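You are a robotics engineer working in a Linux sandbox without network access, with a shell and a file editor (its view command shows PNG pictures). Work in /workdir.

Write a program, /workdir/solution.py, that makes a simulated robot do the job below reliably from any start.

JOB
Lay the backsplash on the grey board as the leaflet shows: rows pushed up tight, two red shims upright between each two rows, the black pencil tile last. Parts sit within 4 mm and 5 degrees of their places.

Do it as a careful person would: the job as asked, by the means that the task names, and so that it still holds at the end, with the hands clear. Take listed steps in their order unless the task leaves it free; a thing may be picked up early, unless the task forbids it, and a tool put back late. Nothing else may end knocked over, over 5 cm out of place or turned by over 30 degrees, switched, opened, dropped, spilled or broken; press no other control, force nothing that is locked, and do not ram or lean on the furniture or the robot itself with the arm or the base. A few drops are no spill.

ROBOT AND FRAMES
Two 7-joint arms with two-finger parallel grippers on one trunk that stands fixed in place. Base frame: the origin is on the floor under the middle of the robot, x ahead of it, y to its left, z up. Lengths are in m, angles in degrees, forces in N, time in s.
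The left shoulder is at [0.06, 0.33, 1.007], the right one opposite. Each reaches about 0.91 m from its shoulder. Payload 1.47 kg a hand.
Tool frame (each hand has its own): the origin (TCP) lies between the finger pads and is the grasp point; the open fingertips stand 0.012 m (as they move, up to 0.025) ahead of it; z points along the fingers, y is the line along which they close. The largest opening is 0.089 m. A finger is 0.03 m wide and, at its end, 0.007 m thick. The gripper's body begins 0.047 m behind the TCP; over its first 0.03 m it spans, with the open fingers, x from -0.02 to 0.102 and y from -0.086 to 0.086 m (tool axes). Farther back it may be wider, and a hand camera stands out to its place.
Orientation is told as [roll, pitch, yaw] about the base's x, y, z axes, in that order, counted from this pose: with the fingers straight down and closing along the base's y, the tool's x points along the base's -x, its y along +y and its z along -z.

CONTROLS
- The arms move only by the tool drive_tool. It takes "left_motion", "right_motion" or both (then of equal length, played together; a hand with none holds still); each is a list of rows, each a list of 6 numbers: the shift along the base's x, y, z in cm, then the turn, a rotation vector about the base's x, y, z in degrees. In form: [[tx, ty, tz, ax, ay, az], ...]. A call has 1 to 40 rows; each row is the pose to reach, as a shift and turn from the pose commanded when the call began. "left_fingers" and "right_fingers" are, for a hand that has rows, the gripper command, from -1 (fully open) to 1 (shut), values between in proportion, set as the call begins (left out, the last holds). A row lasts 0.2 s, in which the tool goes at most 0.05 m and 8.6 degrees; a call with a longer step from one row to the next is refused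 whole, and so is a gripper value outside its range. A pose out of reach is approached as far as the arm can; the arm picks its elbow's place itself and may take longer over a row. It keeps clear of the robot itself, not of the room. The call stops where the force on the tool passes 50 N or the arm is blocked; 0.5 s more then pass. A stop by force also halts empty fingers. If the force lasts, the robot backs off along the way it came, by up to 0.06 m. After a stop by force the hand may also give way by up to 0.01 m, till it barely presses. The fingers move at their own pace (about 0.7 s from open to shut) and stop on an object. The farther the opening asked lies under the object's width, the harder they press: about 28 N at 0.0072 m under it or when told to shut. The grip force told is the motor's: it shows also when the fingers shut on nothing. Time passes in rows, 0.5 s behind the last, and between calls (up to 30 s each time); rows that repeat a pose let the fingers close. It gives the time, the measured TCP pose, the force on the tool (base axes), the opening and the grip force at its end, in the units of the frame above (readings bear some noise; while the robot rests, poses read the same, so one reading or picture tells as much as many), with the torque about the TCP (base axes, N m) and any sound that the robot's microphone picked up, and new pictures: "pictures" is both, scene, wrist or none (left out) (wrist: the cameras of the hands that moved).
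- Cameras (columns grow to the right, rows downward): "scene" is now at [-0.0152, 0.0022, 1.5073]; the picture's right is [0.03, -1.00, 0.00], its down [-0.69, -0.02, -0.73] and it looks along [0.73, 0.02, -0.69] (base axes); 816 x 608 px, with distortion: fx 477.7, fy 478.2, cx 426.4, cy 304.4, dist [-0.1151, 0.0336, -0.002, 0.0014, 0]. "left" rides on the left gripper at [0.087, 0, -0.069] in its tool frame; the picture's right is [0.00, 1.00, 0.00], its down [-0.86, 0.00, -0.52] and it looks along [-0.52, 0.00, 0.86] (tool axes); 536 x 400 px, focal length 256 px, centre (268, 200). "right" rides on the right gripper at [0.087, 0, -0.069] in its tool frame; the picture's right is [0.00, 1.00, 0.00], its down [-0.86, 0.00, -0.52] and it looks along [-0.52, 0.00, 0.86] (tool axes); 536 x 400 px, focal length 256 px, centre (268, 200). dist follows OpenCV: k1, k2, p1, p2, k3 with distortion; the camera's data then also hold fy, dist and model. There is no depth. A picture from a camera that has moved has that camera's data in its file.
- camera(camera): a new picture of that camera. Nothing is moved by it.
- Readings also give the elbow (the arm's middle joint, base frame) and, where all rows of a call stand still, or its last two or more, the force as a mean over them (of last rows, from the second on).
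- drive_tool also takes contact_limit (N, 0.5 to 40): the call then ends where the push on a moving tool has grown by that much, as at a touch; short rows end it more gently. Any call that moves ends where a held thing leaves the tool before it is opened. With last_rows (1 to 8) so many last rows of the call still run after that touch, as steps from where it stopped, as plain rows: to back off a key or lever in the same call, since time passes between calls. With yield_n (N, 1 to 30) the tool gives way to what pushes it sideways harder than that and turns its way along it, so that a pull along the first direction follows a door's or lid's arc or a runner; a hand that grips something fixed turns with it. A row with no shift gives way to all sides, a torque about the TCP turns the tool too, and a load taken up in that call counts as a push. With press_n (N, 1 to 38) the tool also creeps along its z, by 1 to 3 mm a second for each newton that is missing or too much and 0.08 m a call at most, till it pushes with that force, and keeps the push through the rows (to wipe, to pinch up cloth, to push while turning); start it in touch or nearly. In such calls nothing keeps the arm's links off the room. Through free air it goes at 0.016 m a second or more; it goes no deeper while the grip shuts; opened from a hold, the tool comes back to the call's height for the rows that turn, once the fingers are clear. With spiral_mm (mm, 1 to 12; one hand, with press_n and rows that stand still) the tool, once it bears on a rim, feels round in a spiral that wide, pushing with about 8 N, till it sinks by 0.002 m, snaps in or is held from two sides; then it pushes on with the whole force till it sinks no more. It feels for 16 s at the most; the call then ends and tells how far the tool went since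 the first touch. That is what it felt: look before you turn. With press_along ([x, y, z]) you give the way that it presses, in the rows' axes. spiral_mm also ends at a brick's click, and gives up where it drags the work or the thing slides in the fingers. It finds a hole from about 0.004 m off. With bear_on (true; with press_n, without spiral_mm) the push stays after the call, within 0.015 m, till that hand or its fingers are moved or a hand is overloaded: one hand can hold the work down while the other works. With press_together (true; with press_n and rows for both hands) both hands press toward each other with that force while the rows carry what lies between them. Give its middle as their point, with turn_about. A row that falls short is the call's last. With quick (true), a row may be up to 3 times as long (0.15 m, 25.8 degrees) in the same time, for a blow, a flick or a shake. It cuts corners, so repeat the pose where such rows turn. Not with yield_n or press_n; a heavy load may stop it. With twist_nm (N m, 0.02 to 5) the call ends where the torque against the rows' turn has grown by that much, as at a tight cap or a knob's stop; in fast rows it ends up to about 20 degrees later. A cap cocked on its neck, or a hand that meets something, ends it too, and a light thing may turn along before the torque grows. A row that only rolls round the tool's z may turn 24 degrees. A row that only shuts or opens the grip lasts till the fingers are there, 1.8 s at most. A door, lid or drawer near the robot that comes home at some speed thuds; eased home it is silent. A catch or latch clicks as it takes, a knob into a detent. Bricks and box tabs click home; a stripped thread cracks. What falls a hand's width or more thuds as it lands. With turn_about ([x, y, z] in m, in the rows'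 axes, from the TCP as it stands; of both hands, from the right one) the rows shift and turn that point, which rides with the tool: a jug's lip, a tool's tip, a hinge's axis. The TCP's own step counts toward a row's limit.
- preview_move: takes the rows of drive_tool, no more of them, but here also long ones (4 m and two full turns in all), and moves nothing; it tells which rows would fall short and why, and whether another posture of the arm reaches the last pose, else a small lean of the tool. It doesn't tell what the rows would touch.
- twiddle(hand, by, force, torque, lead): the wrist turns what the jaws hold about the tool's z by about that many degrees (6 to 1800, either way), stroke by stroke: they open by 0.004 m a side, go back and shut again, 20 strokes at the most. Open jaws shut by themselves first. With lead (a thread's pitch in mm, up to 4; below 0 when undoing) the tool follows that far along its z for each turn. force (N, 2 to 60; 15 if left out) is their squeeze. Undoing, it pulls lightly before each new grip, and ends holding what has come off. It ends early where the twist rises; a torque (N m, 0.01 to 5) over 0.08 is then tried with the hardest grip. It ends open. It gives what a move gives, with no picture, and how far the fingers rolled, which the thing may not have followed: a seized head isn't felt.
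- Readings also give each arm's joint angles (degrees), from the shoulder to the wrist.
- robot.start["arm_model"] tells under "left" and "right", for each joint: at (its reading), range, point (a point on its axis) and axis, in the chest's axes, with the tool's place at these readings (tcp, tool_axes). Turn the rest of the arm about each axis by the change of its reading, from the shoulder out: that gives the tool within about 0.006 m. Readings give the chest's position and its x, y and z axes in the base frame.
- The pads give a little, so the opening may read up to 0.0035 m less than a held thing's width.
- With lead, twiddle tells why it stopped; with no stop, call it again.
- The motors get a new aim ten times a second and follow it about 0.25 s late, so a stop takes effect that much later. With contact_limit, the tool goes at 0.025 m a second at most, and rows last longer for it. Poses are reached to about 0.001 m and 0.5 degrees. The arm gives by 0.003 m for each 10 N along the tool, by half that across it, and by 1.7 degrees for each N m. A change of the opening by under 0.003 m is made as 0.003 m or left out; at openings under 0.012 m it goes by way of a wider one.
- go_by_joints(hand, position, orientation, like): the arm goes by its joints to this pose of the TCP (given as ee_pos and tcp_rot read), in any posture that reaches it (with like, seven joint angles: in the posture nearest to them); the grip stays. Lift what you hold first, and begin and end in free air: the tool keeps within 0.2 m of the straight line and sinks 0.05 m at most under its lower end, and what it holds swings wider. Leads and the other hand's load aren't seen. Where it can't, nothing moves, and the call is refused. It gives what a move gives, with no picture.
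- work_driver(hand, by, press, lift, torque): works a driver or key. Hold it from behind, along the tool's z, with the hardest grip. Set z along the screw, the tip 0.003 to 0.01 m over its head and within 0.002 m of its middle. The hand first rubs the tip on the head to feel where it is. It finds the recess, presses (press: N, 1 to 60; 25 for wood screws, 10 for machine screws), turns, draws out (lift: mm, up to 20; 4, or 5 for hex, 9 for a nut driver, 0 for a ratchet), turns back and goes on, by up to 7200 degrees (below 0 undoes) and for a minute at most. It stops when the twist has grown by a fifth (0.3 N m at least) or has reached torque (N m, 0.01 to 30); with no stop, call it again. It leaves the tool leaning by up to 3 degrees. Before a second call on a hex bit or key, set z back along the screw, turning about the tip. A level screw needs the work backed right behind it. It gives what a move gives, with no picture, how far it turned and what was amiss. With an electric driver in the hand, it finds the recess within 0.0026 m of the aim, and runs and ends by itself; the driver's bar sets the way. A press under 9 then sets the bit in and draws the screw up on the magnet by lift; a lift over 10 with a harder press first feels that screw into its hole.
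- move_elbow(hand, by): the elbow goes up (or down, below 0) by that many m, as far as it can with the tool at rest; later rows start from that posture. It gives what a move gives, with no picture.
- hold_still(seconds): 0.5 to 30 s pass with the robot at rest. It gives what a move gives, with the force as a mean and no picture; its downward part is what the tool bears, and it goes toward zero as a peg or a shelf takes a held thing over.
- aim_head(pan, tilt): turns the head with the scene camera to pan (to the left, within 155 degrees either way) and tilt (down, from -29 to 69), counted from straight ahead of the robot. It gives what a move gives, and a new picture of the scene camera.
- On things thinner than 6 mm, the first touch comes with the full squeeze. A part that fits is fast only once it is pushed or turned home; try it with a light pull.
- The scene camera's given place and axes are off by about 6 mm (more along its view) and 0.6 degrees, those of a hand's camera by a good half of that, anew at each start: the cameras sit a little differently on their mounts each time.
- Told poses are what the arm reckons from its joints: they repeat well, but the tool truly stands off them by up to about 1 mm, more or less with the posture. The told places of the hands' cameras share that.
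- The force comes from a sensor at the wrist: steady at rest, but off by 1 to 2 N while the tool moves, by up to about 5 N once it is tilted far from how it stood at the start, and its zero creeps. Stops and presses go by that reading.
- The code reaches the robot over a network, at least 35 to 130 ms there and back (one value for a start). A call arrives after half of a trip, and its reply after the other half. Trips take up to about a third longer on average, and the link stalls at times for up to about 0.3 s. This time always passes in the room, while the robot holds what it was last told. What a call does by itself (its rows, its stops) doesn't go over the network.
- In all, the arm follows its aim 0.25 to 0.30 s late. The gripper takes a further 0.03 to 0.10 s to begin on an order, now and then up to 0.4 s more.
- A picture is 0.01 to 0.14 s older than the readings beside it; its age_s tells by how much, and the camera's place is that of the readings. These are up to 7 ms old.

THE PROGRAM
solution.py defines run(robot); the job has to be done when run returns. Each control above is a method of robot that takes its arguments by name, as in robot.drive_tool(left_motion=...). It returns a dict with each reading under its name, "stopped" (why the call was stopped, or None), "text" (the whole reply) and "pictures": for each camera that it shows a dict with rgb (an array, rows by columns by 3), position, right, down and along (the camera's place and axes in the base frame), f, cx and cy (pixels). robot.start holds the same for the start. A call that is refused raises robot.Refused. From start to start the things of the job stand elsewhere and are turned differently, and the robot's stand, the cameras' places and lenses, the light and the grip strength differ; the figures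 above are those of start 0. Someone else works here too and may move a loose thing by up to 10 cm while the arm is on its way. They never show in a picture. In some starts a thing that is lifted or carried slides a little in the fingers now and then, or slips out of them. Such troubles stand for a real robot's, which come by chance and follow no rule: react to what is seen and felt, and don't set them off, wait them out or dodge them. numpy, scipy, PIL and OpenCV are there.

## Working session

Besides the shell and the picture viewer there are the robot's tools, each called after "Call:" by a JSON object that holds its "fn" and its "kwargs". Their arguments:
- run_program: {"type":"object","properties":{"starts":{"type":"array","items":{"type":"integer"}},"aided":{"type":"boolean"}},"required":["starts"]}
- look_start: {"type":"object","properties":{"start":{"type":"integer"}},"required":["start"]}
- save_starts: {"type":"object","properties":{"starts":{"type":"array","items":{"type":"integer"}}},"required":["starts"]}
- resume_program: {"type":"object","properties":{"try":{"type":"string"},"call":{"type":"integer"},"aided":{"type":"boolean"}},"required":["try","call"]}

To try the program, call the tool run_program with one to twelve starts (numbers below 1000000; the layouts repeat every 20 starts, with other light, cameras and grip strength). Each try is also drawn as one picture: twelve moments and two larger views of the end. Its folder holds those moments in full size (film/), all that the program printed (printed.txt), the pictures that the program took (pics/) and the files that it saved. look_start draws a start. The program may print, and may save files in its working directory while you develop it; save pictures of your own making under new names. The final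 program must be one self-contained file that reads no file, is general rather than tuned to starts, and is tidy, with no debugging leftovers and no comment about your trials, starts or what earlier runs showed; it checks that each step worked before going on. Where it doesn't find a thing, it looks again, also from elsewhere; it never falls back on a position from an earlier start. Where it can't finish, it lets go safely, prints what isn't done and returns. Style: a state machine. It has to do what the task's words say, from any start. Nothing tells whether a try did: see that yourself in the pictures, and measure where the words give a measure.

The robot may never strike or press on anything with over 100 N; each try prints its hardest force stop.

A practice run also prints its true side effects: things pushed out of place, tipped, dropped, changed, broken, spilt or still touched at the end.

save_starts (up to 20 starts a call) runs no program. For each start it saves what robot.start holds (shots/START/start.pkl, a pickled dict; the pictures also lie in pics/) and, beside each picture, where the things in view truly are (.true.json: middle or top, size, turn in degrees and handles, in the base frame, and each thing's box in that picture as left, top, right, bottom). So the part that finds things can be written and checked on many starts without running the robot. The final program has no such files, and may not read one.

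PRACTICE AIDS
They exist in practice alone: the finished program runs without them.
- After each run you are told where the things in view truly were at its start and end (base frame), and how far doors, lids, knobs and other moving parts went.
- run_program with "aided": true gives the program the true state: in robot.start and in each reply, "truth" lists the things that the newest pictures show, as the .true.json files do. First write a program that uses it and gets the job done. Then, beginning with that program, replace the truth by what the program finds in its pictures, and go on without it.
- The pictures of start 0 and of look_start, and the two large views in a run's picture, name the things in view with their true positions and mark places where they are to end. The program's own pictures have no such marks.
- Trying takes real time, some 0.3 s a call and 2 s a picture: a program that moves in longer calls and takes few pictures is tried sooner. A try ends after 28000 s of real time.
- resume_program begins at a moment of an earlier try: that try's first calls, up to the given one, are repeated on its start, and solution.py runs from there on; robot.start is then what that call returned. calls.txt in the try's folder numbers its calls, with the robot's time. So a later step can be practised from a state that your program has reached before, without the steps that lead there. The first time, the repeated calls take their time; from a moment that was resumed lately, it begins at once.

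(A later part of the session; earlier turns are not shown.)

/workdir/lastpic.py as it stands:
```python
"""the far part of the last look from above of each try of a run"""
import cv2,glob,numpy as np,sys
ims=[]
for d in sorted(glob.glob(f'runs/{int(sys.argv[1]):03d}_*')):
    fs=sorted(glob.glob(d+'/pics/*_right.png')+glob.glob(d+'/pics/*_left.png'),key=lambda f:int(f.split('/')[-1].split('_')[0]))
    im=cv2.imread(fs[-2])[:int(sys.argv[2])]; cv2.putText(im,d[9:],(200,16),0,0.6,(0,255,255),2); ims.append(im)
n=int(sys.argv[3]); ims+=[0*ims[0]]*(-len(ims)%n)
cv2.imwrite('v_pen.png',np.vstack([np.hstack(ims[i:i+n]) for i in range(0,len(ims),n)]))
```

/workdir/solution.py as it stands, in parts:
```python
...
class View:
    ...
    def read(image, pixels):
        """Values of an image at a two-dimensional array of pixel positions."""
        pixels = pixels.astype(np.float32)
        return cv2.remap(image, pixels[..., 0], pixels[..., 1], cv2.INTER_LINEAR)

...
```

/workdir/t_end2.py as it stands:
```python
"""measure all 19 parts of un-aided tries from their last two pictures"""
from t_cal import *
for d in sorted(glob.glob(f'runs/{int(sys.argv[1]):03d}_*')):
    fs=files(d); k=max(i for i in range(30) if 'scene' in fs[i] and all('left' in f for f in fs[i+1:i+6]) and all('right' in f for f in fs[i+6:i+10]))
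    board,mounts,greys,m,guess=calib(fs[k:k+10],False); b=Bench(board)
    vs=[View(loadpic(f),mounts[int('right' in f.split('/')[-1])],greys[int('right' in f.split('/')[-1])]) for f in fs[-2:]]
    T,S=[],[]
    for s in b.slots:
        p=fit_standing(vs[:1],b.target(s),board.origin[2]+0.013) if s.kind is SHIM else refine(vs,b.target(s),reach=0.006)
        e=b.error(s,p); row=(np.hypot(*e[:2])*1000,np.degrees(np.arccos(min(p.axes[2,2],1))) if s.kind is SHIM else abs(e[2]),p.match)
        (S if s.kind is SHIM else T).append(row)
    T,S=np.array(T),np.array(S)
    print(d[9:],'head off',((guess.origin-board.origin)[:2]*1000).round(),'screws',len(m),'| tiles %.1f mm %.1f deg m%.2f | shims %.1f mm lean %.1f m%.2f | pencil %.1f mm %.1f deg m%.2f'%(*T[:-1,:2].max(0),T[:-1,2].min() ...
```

View /workdir/v_pen.png

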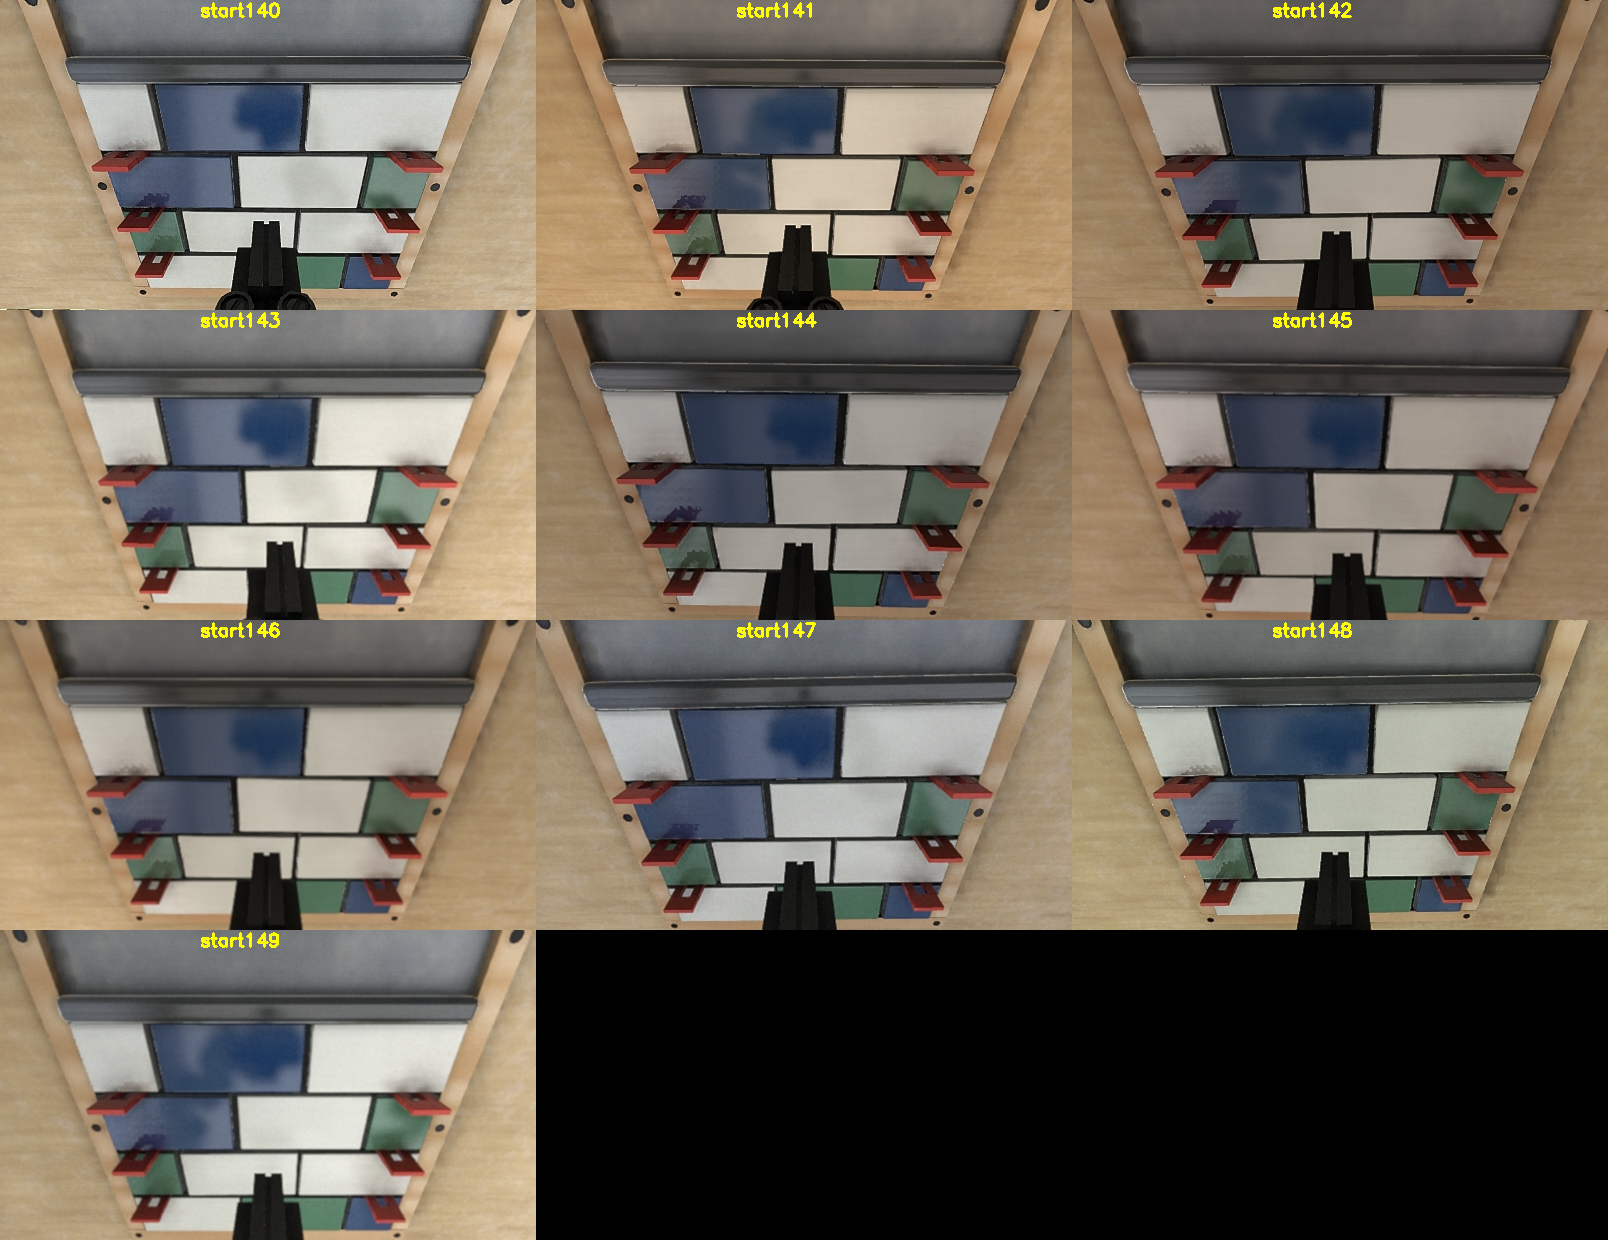

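Call:
{"fn": "run_program", "kwargs": {"starts": [150,151,152,153,154,155,156,157,158,159]}}

```text
start 150: the program ran to its end; ended at 1333 s after 532 calls; force stops 0; side effects: none; picture: runs/044_start150/film.png
truly, at the start (base frame, m): white tile middle [0.437, 0.275, 0.745], turned 12.0 degrees; green tile middle [0.42, -0.245, 0.745], turned 0.0 degrees; blue half tile middle [0.549, -0.244, 0.745], turned 2.0 degrees; green half tile middle [0.549, 0.456, 0.745], turned -12.0 degrees; white tile middle [0.579, 0.363, 0.745], turned 13.0 degrees; white tile middle [0.423, 0.448, 0.745], turned 7.0 degrees; tile shim middle [0.715, 0.412, 0.764], turned -90.0 degrees; tile shim middle [0.715, -0.168, 0.764], turned -90.0 degrees; blue tile middle [0.591, -0.312, 0.745], turned -1.0 degrees; white tile middle [0.449, 0.353, 0.745], turned -3.0 degrees; green half tile middle [0.644, -0.234, 0.745], turned -6.0 degrees; tile shim middle [0.715, 0.35, 0.764], turned -90.0 degrees; tile shim middle [0.715, -0.23, 0.764], turned -90.0 degrees; white half tile middle [0.645, 0.486, 0.745], turned -13.0 degrees; blue tile middle [0.431, -0.36, 0.745], turned 13.0 degrees; white tile middle [0.596, 0.255, 0.745], turned -12.0 degrees
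truly, at the end (base frame, m): white tile middle [0.445, 0.141, 0.756], turned -90.0 degrees; green tile middle [0.445, 0.035, 0.756], turned 90.0 degrees; blue half tile middle [0.445, -0.048, 0.756], turned 90.0 degrees; green half tile middle [0.499, 0.169, 0.756], turned -90.0 degrees; white tile middle [0.5, 0.087, 0.756], turned -90.0 degrees; white tile middle [0.555, 0.032, 0.756], turned -90.0 degrees; tile shim middle [0.581, 0.168, 0.771], turned -90.0 degrees; tile shim middle [0.472, -0.05, 0.771], turned -90.0 degrees; blue tile middle [0.553, 0.143, 0.756], turned 90.0 degrees; white tile middle [0.499, -0.023, 0.756], turned -90.0 degrees; green half tile middle [0.553, -0.049, 0.756], turned 0.0 degrees; tile shim middle [0.526, 0.17, 0.771], turned -90.0 degrees; tile shim middle [0.581, -0.05, 0.771], turned 90.0 degrees; white half tile middle [0.608, 0.17, 0.756], turned -90.0 degrees; blue tile middle [0.607, 0.089, 0.756], turned 90.0 degrees; white tile middle [0.608, -0.023, 0.756], turned -90.0 degrees
Setback in CARRY: a part slipped from the left hand
Setback in CARRY: a part slipped from the left hand
Setback in CARRY: a part slipped from the right hand
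Setback in CARRY: a part slipped from the right hand
Setback in CARRY: a part slipped from the right hand
The backsplash is laid.

start 151: the program ran to its end; ended at 1052 s after 431 calls; force stops 0; side effects: none; picture: runs/044_start151/film.png
truly, at the start (base frame, m): white tile middle [0.445, 0.315, 0.745], turned 3.0 degrees; green tile middle [0.443, -0.15, 0.745], turned -24.0 degrees; blue half tile middle [0.561, -0.214, 0.745], turned 3.0 degrees; green half tile middle [0.556, 0.507, 0.745], turned -8.0 degrees; white tile middle [0.589, 0.399, 0.745], turned 1.0 degrees; white tile middle [0.456, 0.53, 0.745], turned -7.0 degrees; tile shim middle [0.715, 0.462, 0.764], turned -90.0 degrees; tile shim middle [0.715, -0.118, 0.764], turned -90.0 degrees; blue tile middle [0.591, -0.3, 0.745], turned 0.0 degrees; white tile middle [0.458, 0.419, 0.745], turned 19.0 degrees; green half tile middle [0.574, -0.138, 0.745], turned 30.0 degrees; tile shim middle [0.715, 0.4, 0.764], turned -90.0 degrees; tile shim middle [0.715, -0.18, 0.764], turned -90.0 degrees; white half tile middle [0.646, 0.494, 0.745], turned 20.0 degrees; blue tile middle [0.437, -0.295, 0.745], turned 13.0 degrees; white tile middle [0.608, 0.315, 0.745], turned 20.0 degrees
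truly, at the end (base frame, m): white tile middle [0.445, 0.192, 0.756], turned -90.0 degrees; green tile middle [0.445, 0.083, 0.756], turned 90.0 degrees; blue half tile middle [0.445, 0.001, 0.756], turned 90.0 degrees; green half tile middle [0.499, 0.219, 0.756], turned -90.0 degrees; white tile middle [0.499, 0.028, 0.756], turned -90.0 degrees; white tile middle [0.608, 0.028, 0.756], turned -90.0 degrees; tile shim middle [0.581, 0.22, 0.771], turned -90.0 degrees; tile shim middle [0.472, 0.0, 0.771], turned -90.0 degrees; blue tile middle [0.553, 0.193, 0.756], turned 90.0 degrees; white tile middle [0.554, 0.082, 0.756], turned -90.0 degrees; green half tile middle [0.553, 0.0, 0.756], turned 90.0 degrees; tile shim middle [0.526, 0.219, 0.771], turned -90.0 degrees; tile shim middle [0.526, 0.001, 0.771], turned -90.0 degrees; white half tile middle [0.608, 0.22, 0.756], turned -90.0 degrees; blue tile middle [0.607, 0.138, 0.756], turned 90.0 degrees; white tile middle [0.499, 0.136, 0.756], turned -90.0 degrees
Setback in CARRY: a part slipped from the right hand
The backsplash is laid.

start 152: the program ran to its end; ended at 996 s after 389 calls; force stops 0; side effects: none; picture: runs/044_start152/film.png
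truly, at the start (base frame, m): white tile middle [0.442, 0.287, 0.745], turned 1.0 degrees; green tile middle [0.434, -0.22, 0.745], turned -6.0 degrees; blue half tile middle [0.563, -0.232, 0.745], turned -144.0 degrees; green half tile middle [0.563, 0.429, 0.745], turned -30.0 degrees; white tile middle [0.596, 0.353, 0.745], turned -2.0 degrees; white tile middle [0.458, 0.476, 0.745], turned -2.0 degrees; tile shim middle [0.715, 0.412, 0.764], turned -90.0 degrees; tile shim middle [0.715, -0.168, 0.764], turned -90.0 degrees; blue tile middle [0.589, -0.35, 0.745], turned 9.0 degrees; white tile middle [0.455, 0.393, 0.745], turned 8.0 degrees; green half tile middle [0.651, -0.255, 0.745], turned -3.0 degrees; tile shim middle [0.715, 0.35, 0.764], turned -90.0 degrees; tile shim middle [0.715, -0.23, 0.764], turned -90.0 degrees; white half tile middle [0.656, 0.48, 0.745], turned 0.0 degrees; blue tile middle [0.433, -0.324, 0.745], turned -38.0 degrees; white tile middle [0.566, 0.265, 0.745], turned -7.0 degrees
truly, at the end (base frame, m): white tile middle [0.445, 0.142, 0.756], turned -90.0 degrees; green tile middle [0.445, 0.033, 0.756], turned 90.0 degrees; blue half tile middle [0.445, -0.049, 0.756], turned -90.0 degrees; green half tile middle [0.499, 0.17, 0.756], turned -90.0 degrees; white tile middle [0.499, 0.088, 0.756], turned -90.0 degrees; white tile middle [0.608, -0.023, 0.756], turned -90.0 degrees; tile shim middle [0.581, 0.17, 0.771], turned -90.0 degrees; tile shim middle [0.472, -0.05, 0.771], turned -90.0 degrees; blue tile middle [0.553, 0.143, 0.756], turned 90.0 degrees; white tile middle [0.554, 0.032, 0.756], turned -90.0 degrees; green half tile middle [0.553, -0.051, 0.756], turned 90.0 degrees; tile shim middle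 [0.526, 0.171, 0.771], turned -90.0 degrees; tile shim middle [0.526, -0.05, 0.771], turned -90.0 degrees; white half tile middle [0.608, 0.169, 0.756], turned -90.0 degrees; blue tile middle [0.607, 0.087, 0.756], turned 90.0 degrees; white tile middle [0.499, -0.023, 0.756], turned -90.0 degrees
Setback in CARRY: a part slipped from the left hand
The backsplash is laid.

start 153: the program ran to its end; ended at 1102 s after 463 calls; force stops 0; side effects: none; picture: runs/044_start153/film.png
truly, at the start (base frame, m): white tile middle [0.433, 0.223, 0.745], turned -5.0 degrees; green tile middle [0.42, -0.291, 0.745], turned 1.0 degrees; blue half tile middle [0.525, -0.291, 0.745], turned 0.0 degrees; green half tile middle [0.564, 0.417, 0.745], turned -1.0 degrees; white tile middle [0.588, 0.31, 0.745], turned -2.0 degrees; white tile middle [0.441, 0.426, 0.745], turned 8.0 degrees; tile shim middle [0.715, 0.362, 0.764], turned -90.0 degrees; tile shim middle [0.715, -0.218, 0.764], turned -90.0 degrees; blue tile middle [0.602, -0.374, 0.745], turned 2.0 degrees; white tile middle [0.431, 0.322, 0.745], turned -33.0 degrees; green half tile middle [0.644, -0.297, 0.745], turned -4.0 degrees; tile shim middle [0.715, 0.3, 0.764], turned -90.0 degrees; tile shim middle [0.715, -0.28, 0.764], turned -90.0 degrees; white half tile middle [0.654, 0.419, 0.745], turned 26.0 degrees; blue tile middle [0.475, -0.378, 0.745], turned -27.0 degrees; white tile middle [0.57, 0.215, 0.745], turned -5.0 degrees
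truly, at the end (base frame, m): white tile middle [0.445, 0.091, 0.756], turned -90.0 degrees; green tile middle [0.445, -0.016, 0.756], turned 90.0 degrees; blue half tile middle [0.445, -0.101, 0.756], turned 0.0 degrees; green half tile middle [0.499, 0.12, 0.756], turned -90.0 degrees; white tile middle [0.499, 0.036, 0.756], turned -90.0 degrees; white tile middle [0.608, -0.072, 0.756], turned -90.0 degrees; tile shim middle [0.581, 0.12, 0.771], turned -90.0 degrees; tile shim middle [0.472, -0.101, 0.771], turned -90.0 degrees; blue tile middle [0.553, 0.093, 0.756], turned 90.0 degrees; white tile middle [0.553, -0.019, 0.756], turned -90.0 degrees; green half tile middle [0.553, -0.101, 0.756], turned 90.0 degrees; tile shim middle [0.526, 0.12, 0.771], turned -90.0 degrees; tile shim middle [0.526, -0.101, 0.771], turned -90.0 degrees; white half tile middle [0.608, 0.12, 0.756], turned -90.0 degrees; blue tile middle [0.607, 0.038, 0.756], turned 90.0 degrees; white tile middle [0.499, -0.073, 0.756], turned -90.0 degrees
Setback in GRIP: the fingers met something beside the blue half tile
Setback in CARRY: a part slipped from the left hand
The backsplash is laid.

start 154: the program ran to its end; ended at 1040 s after 417 calls; force stops 0; side effects: none; picture: runs/044_start154/film.png
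truly, at the start (base frame, m): white tile middle [0.41, 0.115, 0.745], turned 4.0 degrees; green tile middle [0.38, -0.355, 0.745], turned 36.0 degrees; blue half tile middle [0.494, -0.41, 0.745], turned -6.0 degrees; green half tile middle [0.51, 0.29, 0.745], turned -2.0 degrees; white tile middle [0.533, 0.221, 0.745], turned -2.0 degrees; white tile middle [0.389, 0.311, 0.745], turned 0.0 degrees; tile shim middle [0.665, 0.262, 0.764], turned -90.0 degrees; tile shim middle [0.665, -0.318, 0.764], turned -90.0 degrees; blue tile middle [0.544, -0.497, 0.745], turned 23.0 degrees; white tile middle [0.387, 0.19, 0.745], turned -4.0 degrees; green half tile middle [0.588, -0.349, 0.745], turned 4.0 degrees; tile shim middle [0.665, 0.2, 0.764], turned -90.0 degrees; tile shim middle [0.665, -0.38, 0.764], turned -90.0 degrees; white half tile middle [0.584, 0.338, 0.745], turned -12.0 degrees; blue tile middle [0.393, -0.475, 0.745], turned -25.0 degrees; white tile middle [0.544, 0.112, 0.745], turned -8.0 degrees
truly, at the end (base frame, m): white tile middle [0.395, -0.009, 0.756], turned -90.0 degrees; green tile middle [0.395, -0.116, 0.756], turned 90.0 degrees; blue half tile middle [0.395, -0.2, 0.756], turned 90.0 degrees; green half tile middle [0.449, 0.02, 0.756], turned -90.0 degrees; white tile middle [0.45, -0.063, 0.756], turned -90.0 degrees; white tile middle [0.558, -0.173, 0.756], turned -90.0 degrees; tile shim middle [0.531, 0.02, 0.771], turned -90.0 degrees; tile shim middle [0.422, -0.2, 0.771], turned -90.0 degrees; blue tile middle [0.557, -0.063, 0.756], turned 90.0 degrees; white tile middle [0.449, -0.173, 0.756], turned -90.0 degrees; green half tile middle [0.503, -0.201, 0.756], turned 90.0 degrees; tile shim middle [0.476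, 0.021, 0.771], turned -90.0 degrees; tile shim middle [0.476, -0.201, 0.771], turned -90.0 degrees; white half tile middle [0.558, 0.02, 0.756], turned -90.0 degrees; blue tile middle [0.503, -0.008, 0.756], turned 90.0 degrees; white tile middle [0.504, -0.118, 0.756], turned -91.0 degrees
Setback in CARRY: a part slipped from the right hand
Setback in CARRY: a part slipped from the left hand
The backsplash is laid.

start 155: the program ran to its end; ended at 1023 s after 420 calls; force stops 0; side effects: none; picture: runs/044_start155/film.png
truly, at the start (base frame, m): white tile middle [0.404, 0.22, 0.745], turned -4.0 degrees; green tile middle [0.372, -0.261, 0.745], turned 4.0 degrees; blue half tile middle [0.511, -0.284, 0.745], turned -9.0 degrees; green half tile middle [0.512, 0.433, 0.745], turned -1.0 degrees; white tile middle [0.563, 0.308, 0.745], turned 4.0 degrees; white tile middle [0.396, 0.404, 0.745], turned -7.0 degrees; tile shim middle [0.665, 0.362, 0.764], turned -90.0 degrees; tile shim middle [0.665, -0.218, 0.764], turned -90.0 degrees; blue tile middle [0.535, -0.395, 0.745], turned 22.0 degrees; white tile middle [0.381, 0.318, 0.745], turned -5.0 degrees; green half tile middle [0.597, -0.26, 0.745], turned 6.0 degrees; tile shim middle [0.665, 0.3, 0.764], turned -90.0 degrees; tile shim middle [0.665, -0.28, 0.764], turned -90.0 degrees; white half tile middle [0.583, 0.387, 0.745], turned 2.0 degrees; blue tile middle [0.402, -0.404, 0.745], turned 6.0 degrees; white tile middle [0.551, 0.198, 0.745], turned -1.0 degrees
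truly, at the end (base frame, m): white tile middle [0.395, 0.092, 0.756], turned -90.0 degrees; green tile middle [0.395, -0.018, 0.756], turned 90.0 degrees; blue half tile middle [0.395, -0.101, 0.756], turned 90.0 degrees; green half tile middle [0.449, 0.12, 0.756], turned -90.0 degrees; white tile middle [0.449, -0.073, 0.756], turned -90.0 degrees; white tile middle [0.505, -0.018, 0.756], turned -90.0 degrees; tile shim middle [0.531, 0.12, 0.771], turned -90.0 degrees; tile shim middle [0.422, -0.1, 0.771], turned -90.0 degrees; blue tile middle [0.557, 0.038, 0.756], turned 90.0 degrees; white tile middle [0.449, 0.036, 0.756], turned -90.0 degrees; green half tile middle [0.503, -0.101, 0.756], turned 90.0 degrees; tile shim middle [0.476, 0.121, 0.771], turned -90.0 degrees; tile shim middle [0.476, -0.1, 0.771], turned -90.0 degrees; white half tile middle [0.558, 0.12, 0.756], turned -90.0 degrees; blue tile middle [0.503, 0.092, 0.756], turned 90.0 degrees; white tile middle [0.558, -0.073, 0.756], turned -90.0 degrees
Setback in GRIP: the fingers missed the white tile
The backsplash is laid.

start 156: the program ran to its end; ended at 1540 s after 625 calls; force stops 0; side effects: none; picture: runs/044_start156/film.png
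truly, at the start (base frame, m): white tile middle [0.36, 0.321, 0.745], turned 2.0 degrees; green tile middle [0.354, -0.177, 0.745], turned 14.0 degrees; blue half tile middle [0.457, -0.206, 0.745], turned 6.0 degrees; green half tile middle [0.462, 0.528, 0.745], turned -13.0 degrees; white tile middle [0.496, 0.414, 0.745], turned -2.0 degrees; white tile middle [0.349, 0.482, 0.745], turned -2.0 degrees; tile shim middle [0.615, 0.462, 0.764], turned -90.0 degrees; tile shim middle [0.615, -0.118, 0.764], turned -90.0 degrees; blue tile middle [0.499, -0.291, 0.745], turned -19.0 degrees; white tile middle [0.345, 0.397, 0.745], turned 8.0 degrees; green half tile middle [0.526, -0.163, 0.745], turned 0.0 degrees; tile shim middle [0.615, 0.4, 0.764], turned -90.0 degrees; tile shim middle [0.615, -0.18, 0.764], turned -90.0 degrees; white half tile middle [0.556, 0.51, 0.745], turned -2.0 degrees; blue tile middle [0.353, -0.287, 0.745], turned -32.0 degrees; white tile middle [0.493, 0.315, 0.745], turned 10.0 degrees
truly, at the end (base frame, m): white tile middle [0.345, 0.191, 0.756], turned -90.0 degrees; green tile middle [0.345, 0.084, 0.756], turned 90.0 degrees; blue half tile middle [0.345, 0.001, 0.756], turned 90.0 degrees; green half tile middle [0.399, 0.22, 0.756], turned -90.0 degrees; white tile middle [0.399, 0.136, 0.756], turned -90.0 degrees; white tile middle [0.454, 0.082, 0.756], turned -89.0 degrees; tile shim middle [0.481, 0.22, 0.771], turned 90.0 degrees; tile shim middle [0.372, 0.0, 0.771], turned -90.0 degrees; blue tile middle [0.453, 0.192, 0.756], turned 90.0 degrees; white tile middle [0.508, 0.028, 0.756], turned -90.0 degrees; green half tile middle [0.453, 0.0, 0.756], turned 90.0 degrees; tile shim middle [0.426, 0.221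, 0.771], turned -90.0 degrees; tile shim middle [0.426, 0.0, 0.771], turned -90.0 degrees; white half tile middle [0.508, 0.22, 0.756], turned -90.0 degrees; blue tile middle [0.507, 0.138, 0.756], turned 90.0 degrees; white tile middle [0.399, 0.027, 0.756], turned -90.0 degrees
Setback in CARRY: a part slipped from the left hand
Setback in CARRY: a part slipped from the left hand
Setback in CARRY: a part slipped from the left hand
Setback in CARRY: a part slipped from the right hand
Setback in CARRY: a part slipped from the left hand
Setback in CARRY: a part slipped from the left hand
Setback in CARRY: a part slipped from the left hand
Setback in CARRY: a part slipped from the right hand
The backsplash is laid.

start 157: the program ran to its end; ended at 1053 s after 432 calls; force stops 0; side effects: none; picture: runs/044_start157/film.png
truly, at the start (base frame, m): white tile middle [0.349, 0.111, 0.745], turned 2.0 degrees; green tile middle [0.353, -0.365, 0.745], turned -14.0 degrees; blue half tile middle [0.466, -0.399, 0.745], turned 8.0 degrees; green half tile middle [0.461, 0.336, 0.745], turned 5.0 degrees; white tile middle [0.523, 0.216, 0.745], turned 7.0 degrees; white tile middle [0.364, 0.323, 0.745], turned 4.0 degrees; tile shim middle [0.615, 0.262, 0.764], turned -90.0 degrees; tile shim middle [0.615, -0.318, 0.764], turned -90.0 degrees; blue tile middle [0.515, -0.484, 0.745], turned 19.0 degrees; white tile middle [0.336, 0.204, 0.745], turned 10.0 degrees; green half tile middle [0.461, -0.321, 0.745], turned -3.0 degrees; tile shim middle [0.615, 0.2, 0.764], turned -90.0 degrees; tile shim middle [0.615, -0.38, 0.764], turned -90.0 degrees; white half tile middle [0.539, 0.336, 0.745], turned -33.0 degrees; blue tile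 middle [0.344, -0.47, 0.745], turned 35.0 degrees; white tile middle [0.494, 0.145, 0.745], turned 0.0 degrees
truly, at the end (base frame, m): white tile middle [0.399, -0.173, 0.756], turned -90.0 degrees; green tile middle [0.345, -0.118, 0.756], turned 90.0 degrees; blue half tile middle [0.345, -0.2, 0.756], turned 90.0 degrees; green half tile middle [0.399, 0.02, 0.756], turned -90.0 degrees; white tile middle [0.454, -0.118, 0.756], turned -90.0 degrees; white tile middle [0.508, -0.173, 0.756], turned -90.0 degrees; tile shim middle [0.481, 0.019, 0.771], turned -90.0 degrees; tile shim middle [0.372, -0.2, 0.771], turned -90.0 degrees; blue tile middle [0.453, -0.008, 0.756], turned 90.0 degrees; white tile middle [0.345, -0.008, 0.756], turned -90.0 degrees; green half tile middle [0.453, -0.2, 0.756], turned 90.0 degrees; tile shim middle [0.426, 0.02, 0.771], turned -90.0 degrees; tile shim middle [0.426, -0.2, 0.771], turned -90.0 degrees; white half tile middle [0.508, 0.019, 0.756], turned -90.0 degrees; blue tile middle [0.507, -0.062, 0.756], turned 90.0 degrees; white tile middle [0.4, -0.063, 0.756], turned -89.0 degrees
Setback in GRIP: the fingers missed the white tile
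Setback in CARRY: a part slipped from the right hand
The backsplash is laid.

start 158: the program ran to its end; ended at 1235 s after 513 calls; force stops 0; side effects: none; picture: runs/044_start158/film.png
truly, at the start (base frame, m): white tile middle [0.328, 0.274, 0.745], turned -12.0 degrees; green tile middle [0.356, -0.233, 0.745], turned -20.0 degrees; blue half tile middle [0.461, -0.22, 0.745], turned 2.0 degrees; green half tile middle [0.462, 0.439, 0.745], turned -5.0 degrees; white tile middle [0.498, 0.358, 0.745], turned 15.0 degrees; white tile middle [0.36, 0.458, 0.745], turned 4.0 degrees; tile shim middle [0.615, 0.412, 0.764], turned -90.0 degrees; tile shim middle [0.615, -0.168, 0.764], turned -90.0 degrees; blue tile middle [0.478, -0.355, 0.745], turned 13.0 degrees; white tile middle [0.327, 0.355, 0.745], turned 4.0 degrees; green half tile middle [0.549, -0.221, 0.745], turned 3.0 degrees; tile shim middle [0.615, 0.35, 0.764], turned -90.0 degrees; tile shim middle [0.615, -0.23, 0.764], turned -90.0 degrees; white half tile middle [0.554, 0.481, 0.745], turned 21.0 degrees; blue tile middle [0.342, -0.357, 0.745], turned 19.0 degrees; white tile middle [0.497, 0.246, 0.745], turned 8.0 degrees
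truly, at the end (base frame, m): white tile middle [0.345, 0.143, 0.756], turned -90.0 degrees; green tile middle [0.345, 0.032, 0.756], turned 90.0 degrees; blue half tile middle [0.345, -0.05, 0.756], turned 90.0 degrees; green half tile middle [0.399, 0.17, 0.756], turned -90.0 degrees; white tile middle [0.401, 0.087, 0.756], turned -90.0 degrees; white tile middle [0.455, 0.032, 0.756], turned -90.0 degrees; tile shim middle [0.481, 0.17, 0.771], turned -90.0 degrees; tile shim middle [0.372, -0.049, 0.771], turned -90.0 degrees; blue tile middle [0.453, 0.142, 0.756], turned 90.0 degrees; white tile middle [0.399, -0.021, 0.756], turned -90.0 degrees; green half tile middle [0.453, -0.05, 0.756], turned 90.0 degrees; tile shim middle [0.426, 0.17, 0.771], turned -90.0 degrees; tile shim middle [0.426, -0.049, 0.771], turned -90.0 degrees; white half tile middle [0.508, 0.17, 0.756], turned -90.0 degrees; blue tile middle [0.508, 0.089, 0.756], turned 90.0 degrees; white tile middle [0.508, -0.023, 0.756], turned -90.0 degrees
Setback in CARRY: a part slipped from the right hand
Setback in CARRY: a part slipped from the left hand
Setback in CARRY: a part slipped from the right hand
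The backsplash is laid.

start 159: the program ran to its end; ended at 1155 s after 461 calls; force stops 0; side effects: none; picture: runs/044_start159/film.png
truly, at the start (base frame, m): white tile middle [0.471, 0.163, 0.745], turned 1.0 degrees; green tile middle [0.507, -0.302, 0.745], turned -10.0 degrees; blue half tile middle [0.616, -0.311, 0.745], turned 6.0 degrees; green half tile middle [0.619, 0.369, 0.745], turned 2.0 degrees; white tile middle [0.625, 0.252, 0.745], turned -4.0 degrees; white tile middle [0.5, 0.375, 0.745], turned 16.0 degrees; tile shim middle [0.765, 0.312, 0.764], turned -90.0 degrees; tile shim middle [0.765, -0.268, 0.764], turned -90.0 degrees; blue tile middle [0.661, -0.423, 0.745], turned 12.0 degrees; white tile middle [0.482, 0.273, 0.745], turned 13.0 degrees; green half tile middle [0.696, -0.324, 0.745], turned 21.0 degrees; tile shim middle [0.765, 0.25, 0.764], turned -90.0 degrees; tile shim middle [0.765, -0.33, 0.764], turned -90.0 degrees; white half tile middle [0.685, 0.381, 0.745], turned 0.0 degrees; blue tile middle [0.513, -0.455, 0.745], turned 11.0 degrees; white tile middle [0.613, 0.143, 0.745], turned -4.0 degrees
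truly, at the end (base frame, m): white tile middle [0.495, 0.042, 0.756], turned -90.0 degrees; green tile middle [0.495, -0.068, 0.756], turned 90.0 degrees; blue half tile middle [0.495, -0.15, 0.756], turned 90.0 degrees; green half tile middle [0.549, 0.07, 0.756], turned -90.0 degrees; white tile middle [0.549, -0.123, 0.756], turned -90.0 degrees; white tile middle [0.605, -0.068, 0.756], turned -90.0 degrees; tile shim middle [0.522, 0.07, 0.771], turned -90.0 degrees; tile shim middle [0.522, -0.15, 0.771], turned -90.0 degrees; blue tile middle [0.603, 0.043, 0.756], turned 90.0 degrees; white tile middle [0.549, -0.013, 0.756], turned -90.0 degrees; green half tile middle [0.603, -0.15, 0.756], turned 90.0 degrees; tile shim middle [0.576, 0.069, 0.771], turned -90.0 degrees; tile shim middle [0.576, -0.151, 0.771], turned -90.0 degrees; white half tile middle [0.658, 0.07, 0.756], turned -90.0 degrees; blue tile middle [0.657, -0.012, 0.756], turned 90.0 degrees; white tile middle [0.658, -0.123, 0.756], turned -90.0 degrees
Setback in CARRY: a part slipped from the left hand
Setback in CARRY: a part slipped from the right hand
Setback in CARRY: a part slipped from the left hand
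Setback in CARRY: a part slipped from the left hand
Setback in SET_DOWN: a part slipped from the right hand
The backsplash is laid.
```

```bash
cd /workdir && python3 - <<'EOF'
s=open('t_true.py').read()
a=s.index('D={'); b=s.index('P=[')
new='''D={
150:(420,60,"W445,141,-90 G445,35,90 b445,-48,90 g499,169,-90 W500,87,-90 W555,32,-90 S581,168,-90 S472,-50,-90 B553,143,90 W499,-23,-90 g553,-49,0 S526,170,-90 S581,-50,90 w608,170,-90 B607,89,90 W608,-23,-90"),
151:(420,110,"W445,192,-90 G445,83,90 b445,1,90 g499,219,-90 W499,28,-90 W608,28,-90 S581,220,-90 S472,0,-90 B553,193,90 W554,82,-90 g553,0,90 S526,219,-90 S526,1,-90 w608,220,-90 B607,138,90 W499,136,-90"),
152:(420,60,"W445,142,-90 G445,33,90 b445,-49,-90 g499,170,-90 W499,88,-90 W608,-23,-90 S581,170,-90 S472,-50,-90 B553,143,90 W554,32,-90 g553,-51,90 S526,171,-90 S526,-50,-90 w608,169,-90 B607,87,90 W499,-23,-90"),
153:(420,10,"W445,91,-90 G445,-16,90 b445,-101,0 g499,120,-90 W499,36,-90 W608,-72,-90 S581,120,-90 S472,-101,-90 B553,93,90 W553,-19,-90 g553,-101,90 S526,120,-90 S526,-101,-90 w608,120,-90 B607,38,90 W499,-73,-90"),
154:(370,-90,"W395,-9,-90 G395,-116,90 b395,-200,90 g449,20,-90 W450,-63,-90 W558,-173,-90 S531,20,-90 S422,-200,-90 B557,-63,90 W449,-173,-90 g503,-201,90 S476,21,-90 S476,-201,-90 w558,20,-90 B503,-8,90 W504,-118,-91"),
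155:(370,10,"W395,92,-90 G395,-18,90 b395,-101,90 g449,120,-90 W449,-73,-90 W505,-18,-90 S531,120,-90 S422,-100,-90 B557,38,90 W449,36,-90 g503,-101,90 S476,121,-90 S476,-100,-90 w558,120,-90 B503,92,90 W558,-73,-90"),
156:(320,110,"W345,191,-90 G345,84,90 b345,1,90 g399,220,-90 W399,136,-90 W454,82,-89 S481,220,90 S372,0,-90 B453,192,90 W508,28,-90 g453,0,90 S426,221,-90 S426,0,-90 w508,220,-90 B507,138,90 W399,27,-90"),
157:(320,-90,"W399,-173,-90 G345,-118,90 b345,-200,90 g399,20,-90 W454,-118,-90 W508,-173,-90 S481,19,-90 S372,-200,-90 B453,-8,90 W345,-8,-90 g453,-200,90 S426,20,-90 S426,-200,-90 w508,19,-90 B507,-62,90 W400,-63,-89"),
158:(320,60,"W345,143,-90 G345,32,90 b345,-50,90 g399,170,-90 W401,87,-90 W455,32,-90 S481,170,-90 S372,-49,-90 B453,142,90 W399,-21,-90 g453,-50,90 S426,170,-90 S426,-49,-90 w508,170,-90 B508,89,90 W508,-23,-90"),
159:(470,-40,"W495,42,-90 G495,-68,90 b495,-150,90 g549,70,-90 W549,-123,-90 W605,-68,-90 S522,70,-90 S522,-150,-90 B603,43,90 W549,-13,-90 g603,-150,90 S576,69,-90 S576,-151,-90 w658,70,-90 B657,-12,90 W658,-123,-90"),
}
'''
open('t_true2.py','w').write(s[:a]+new+s[b:])
EOF
python3 t_true2.py; python3 t_end2.py 044; python3 lastpic.py 044 310 3; for r in 043 044; do echo $r; cat runs/${r}_*/printed.txt | sed 's/the \(left\|right\) hand/hand/' | sort | uniq -c; done; cmp solution.py final_043.py && cmp solution.py runs/044_start159/solution.py && echo same
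```

```text
150 16 worst (3.4, ('B', 190, 27.5)) yaw 0
151 16 worst (3.0, ('B', 190, 27.5)) yaw 0
152 16 worst (3.0, ('B', 190, 27.5)) yaw 0
153 16 worst (3.0, ('B', 190, 27.5)) yaw 0
154 16 worst (3.0, ('B', 190, 27.5)) yaw 1.0
155 16 worst (3.0, ('B', 190, 27.5)) yaw 0
156 16 worst (3.0, ('B', 190, 27.5)) yaw 1.0
157 16 worst (3.0, ('B', 190, 27.5)) yaw 1.0
158 16 worst (2.5, ('B', 190, 27.5)) yaw 0
159 16 worst (3.0, ('B', 190, 27.5)) yaw 0
start150 head off [6. 6.] screws 36 | tiles 3.0 mm 0.7 deg m0.70 | shims 1.8 mm lean 2.4 m0.76 | pencil 1.0 mm 0.0 deg m0.86
start151 head off [2. 4.] screws 36 | tiles 2.5 mm 0.4 deg m0.67 | shims 1.6 mm lean 2.0 m0.78 | pencil 1.2 mm 0.0 deg m0.83
start152 head off [ 6. 10.] screws 36 | tiles 2.6 mm 0.7 deg m0.69 | shims 1.8 mm lean 3.3 m0.66 | pencil 0.9 mm 0.1 deg m0.84
start153 head off [-8.  0.] screws 36 | tiles 3.1 mm 0.4 deg m0.72 | shims 1.1 mm lean 0.6 m0.98 | pencil 1.2 mm 0.0 deg m0.89
start154 head off [ 9. 16.] screws 35 | tiles 3.3 mm 0.6 deg m0.73 | shims 0.5 mm lean 1.2 m0.95 | pencil 0.7 mm 0.0 deg m0.91
start155 head off [13.  9.] screws 36 | tiles 2.9 mm 0.5 deg m0.70 | shims 1.2 mm lean 1.2 m0.83 | pencil 0.3 mm 0.1 deg m0.95
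start156 head off [ 3. -6.] screws 36 | tiles 2.5 mm 0.9 deg m0.70 | shims 1.0 mm lean 1.3 m1.00 | pencil 0.7 mm 0.0 deg m0.82
start157 head off [6. 0.] screws 36 | tiles 2.4 mm 1.1 deg m0.72 | shims 1.0 mm lean 2.9 m0.68 | pencil 0.7 mm 0.1 deg m0.87
start158 head off [5. 4.] screws 36 | tiles 2.5 mm 0.3 deg m0.73 | shims 1.4 mm lean 1.6 m0.93 | pencil 0.3 mm 0.1 deg m0.89
start159 head off [8. 7.] screws 36 | tiles 2.9 mm 0.8 deg m0.70 | shims 1.5 mm lean 3.0 m0.66 | pencil 0.3 mm 0.0 deg m0.80
043
      5 Setback in CARRY: a part slipped from hand
      1 Setback in GRIP: the fingers met something beside the blue half tile
      1 Setback in GRIP: the fingers missed the blue tile
     10 The backsplash is laid.
044
     26 Setback in CARRY: a part slipped from hand
      1 Setback in GRIP: the fingers met something beside the blue half tile
      2 Setback in GRIP: the fingers missed the white tile
      1 Setback in SET_DOWN: a part slipped from hand
     10 The backsplash is laid.
same
```

View /workdir/v_pen.png

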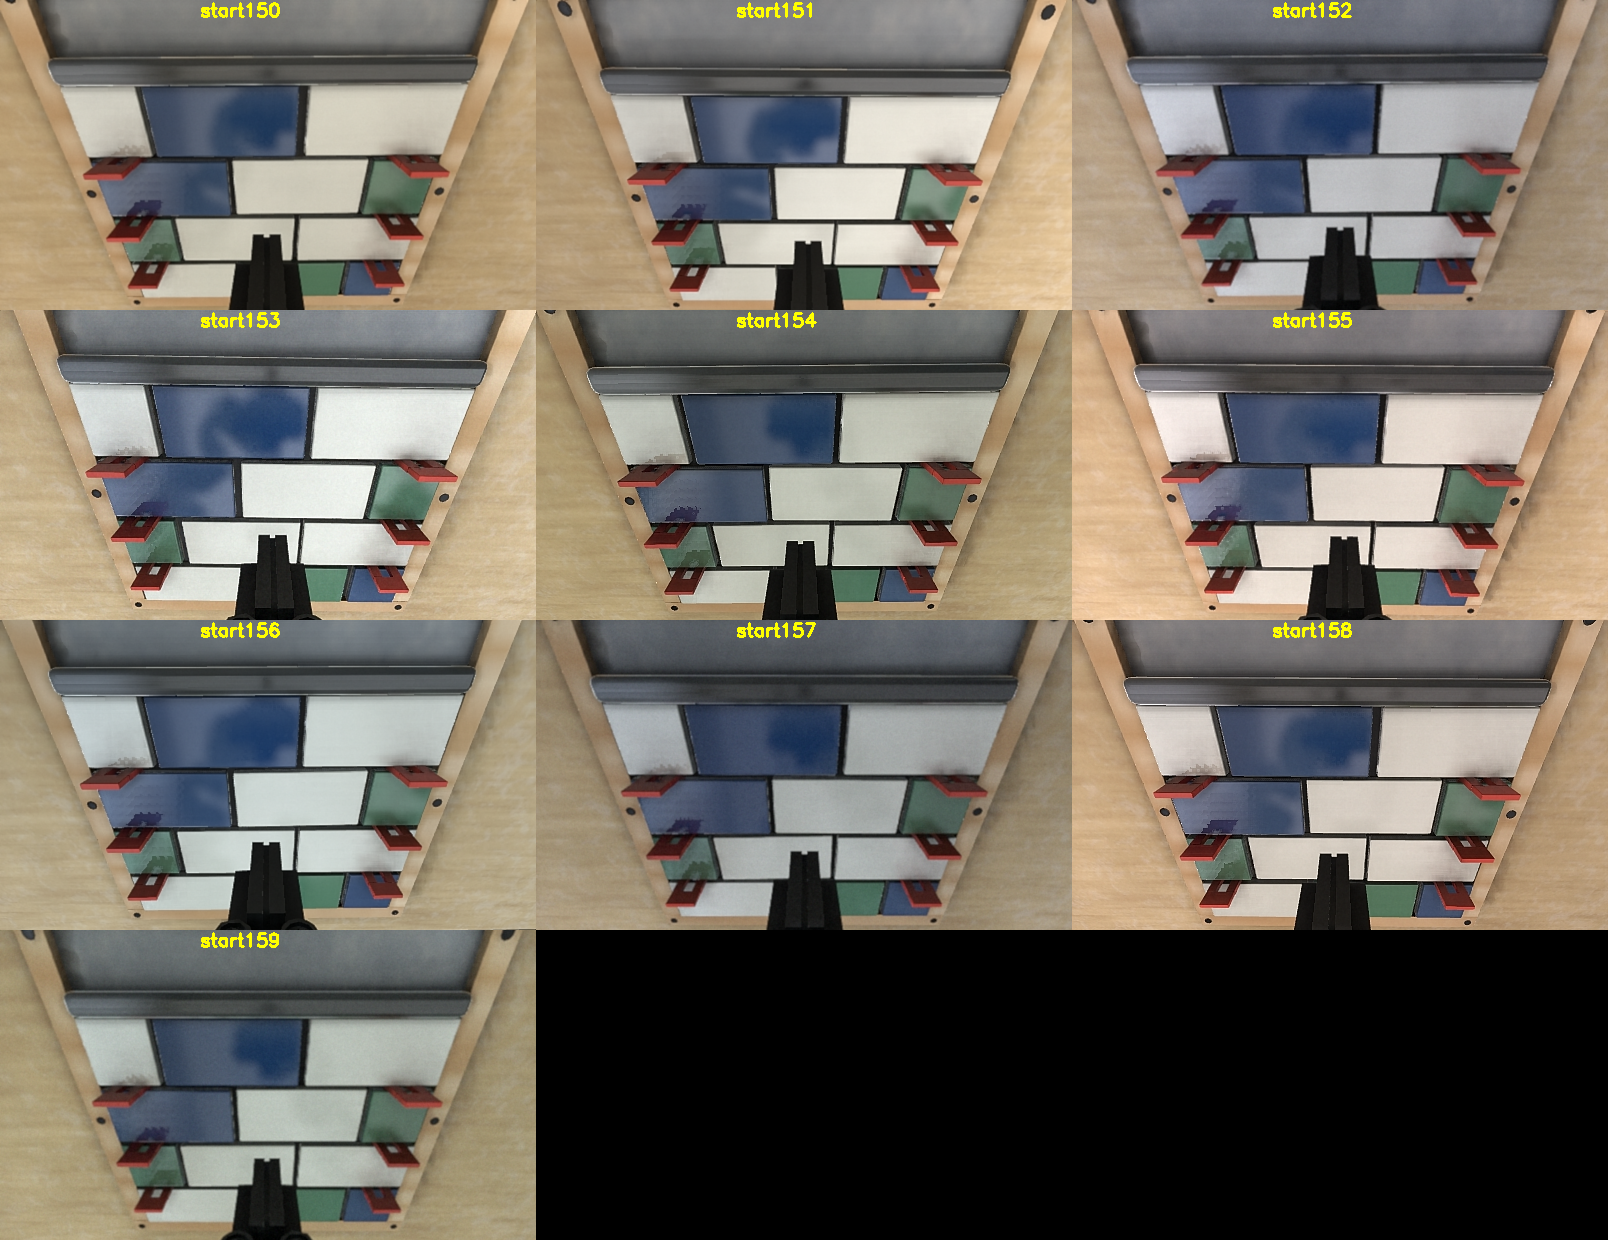

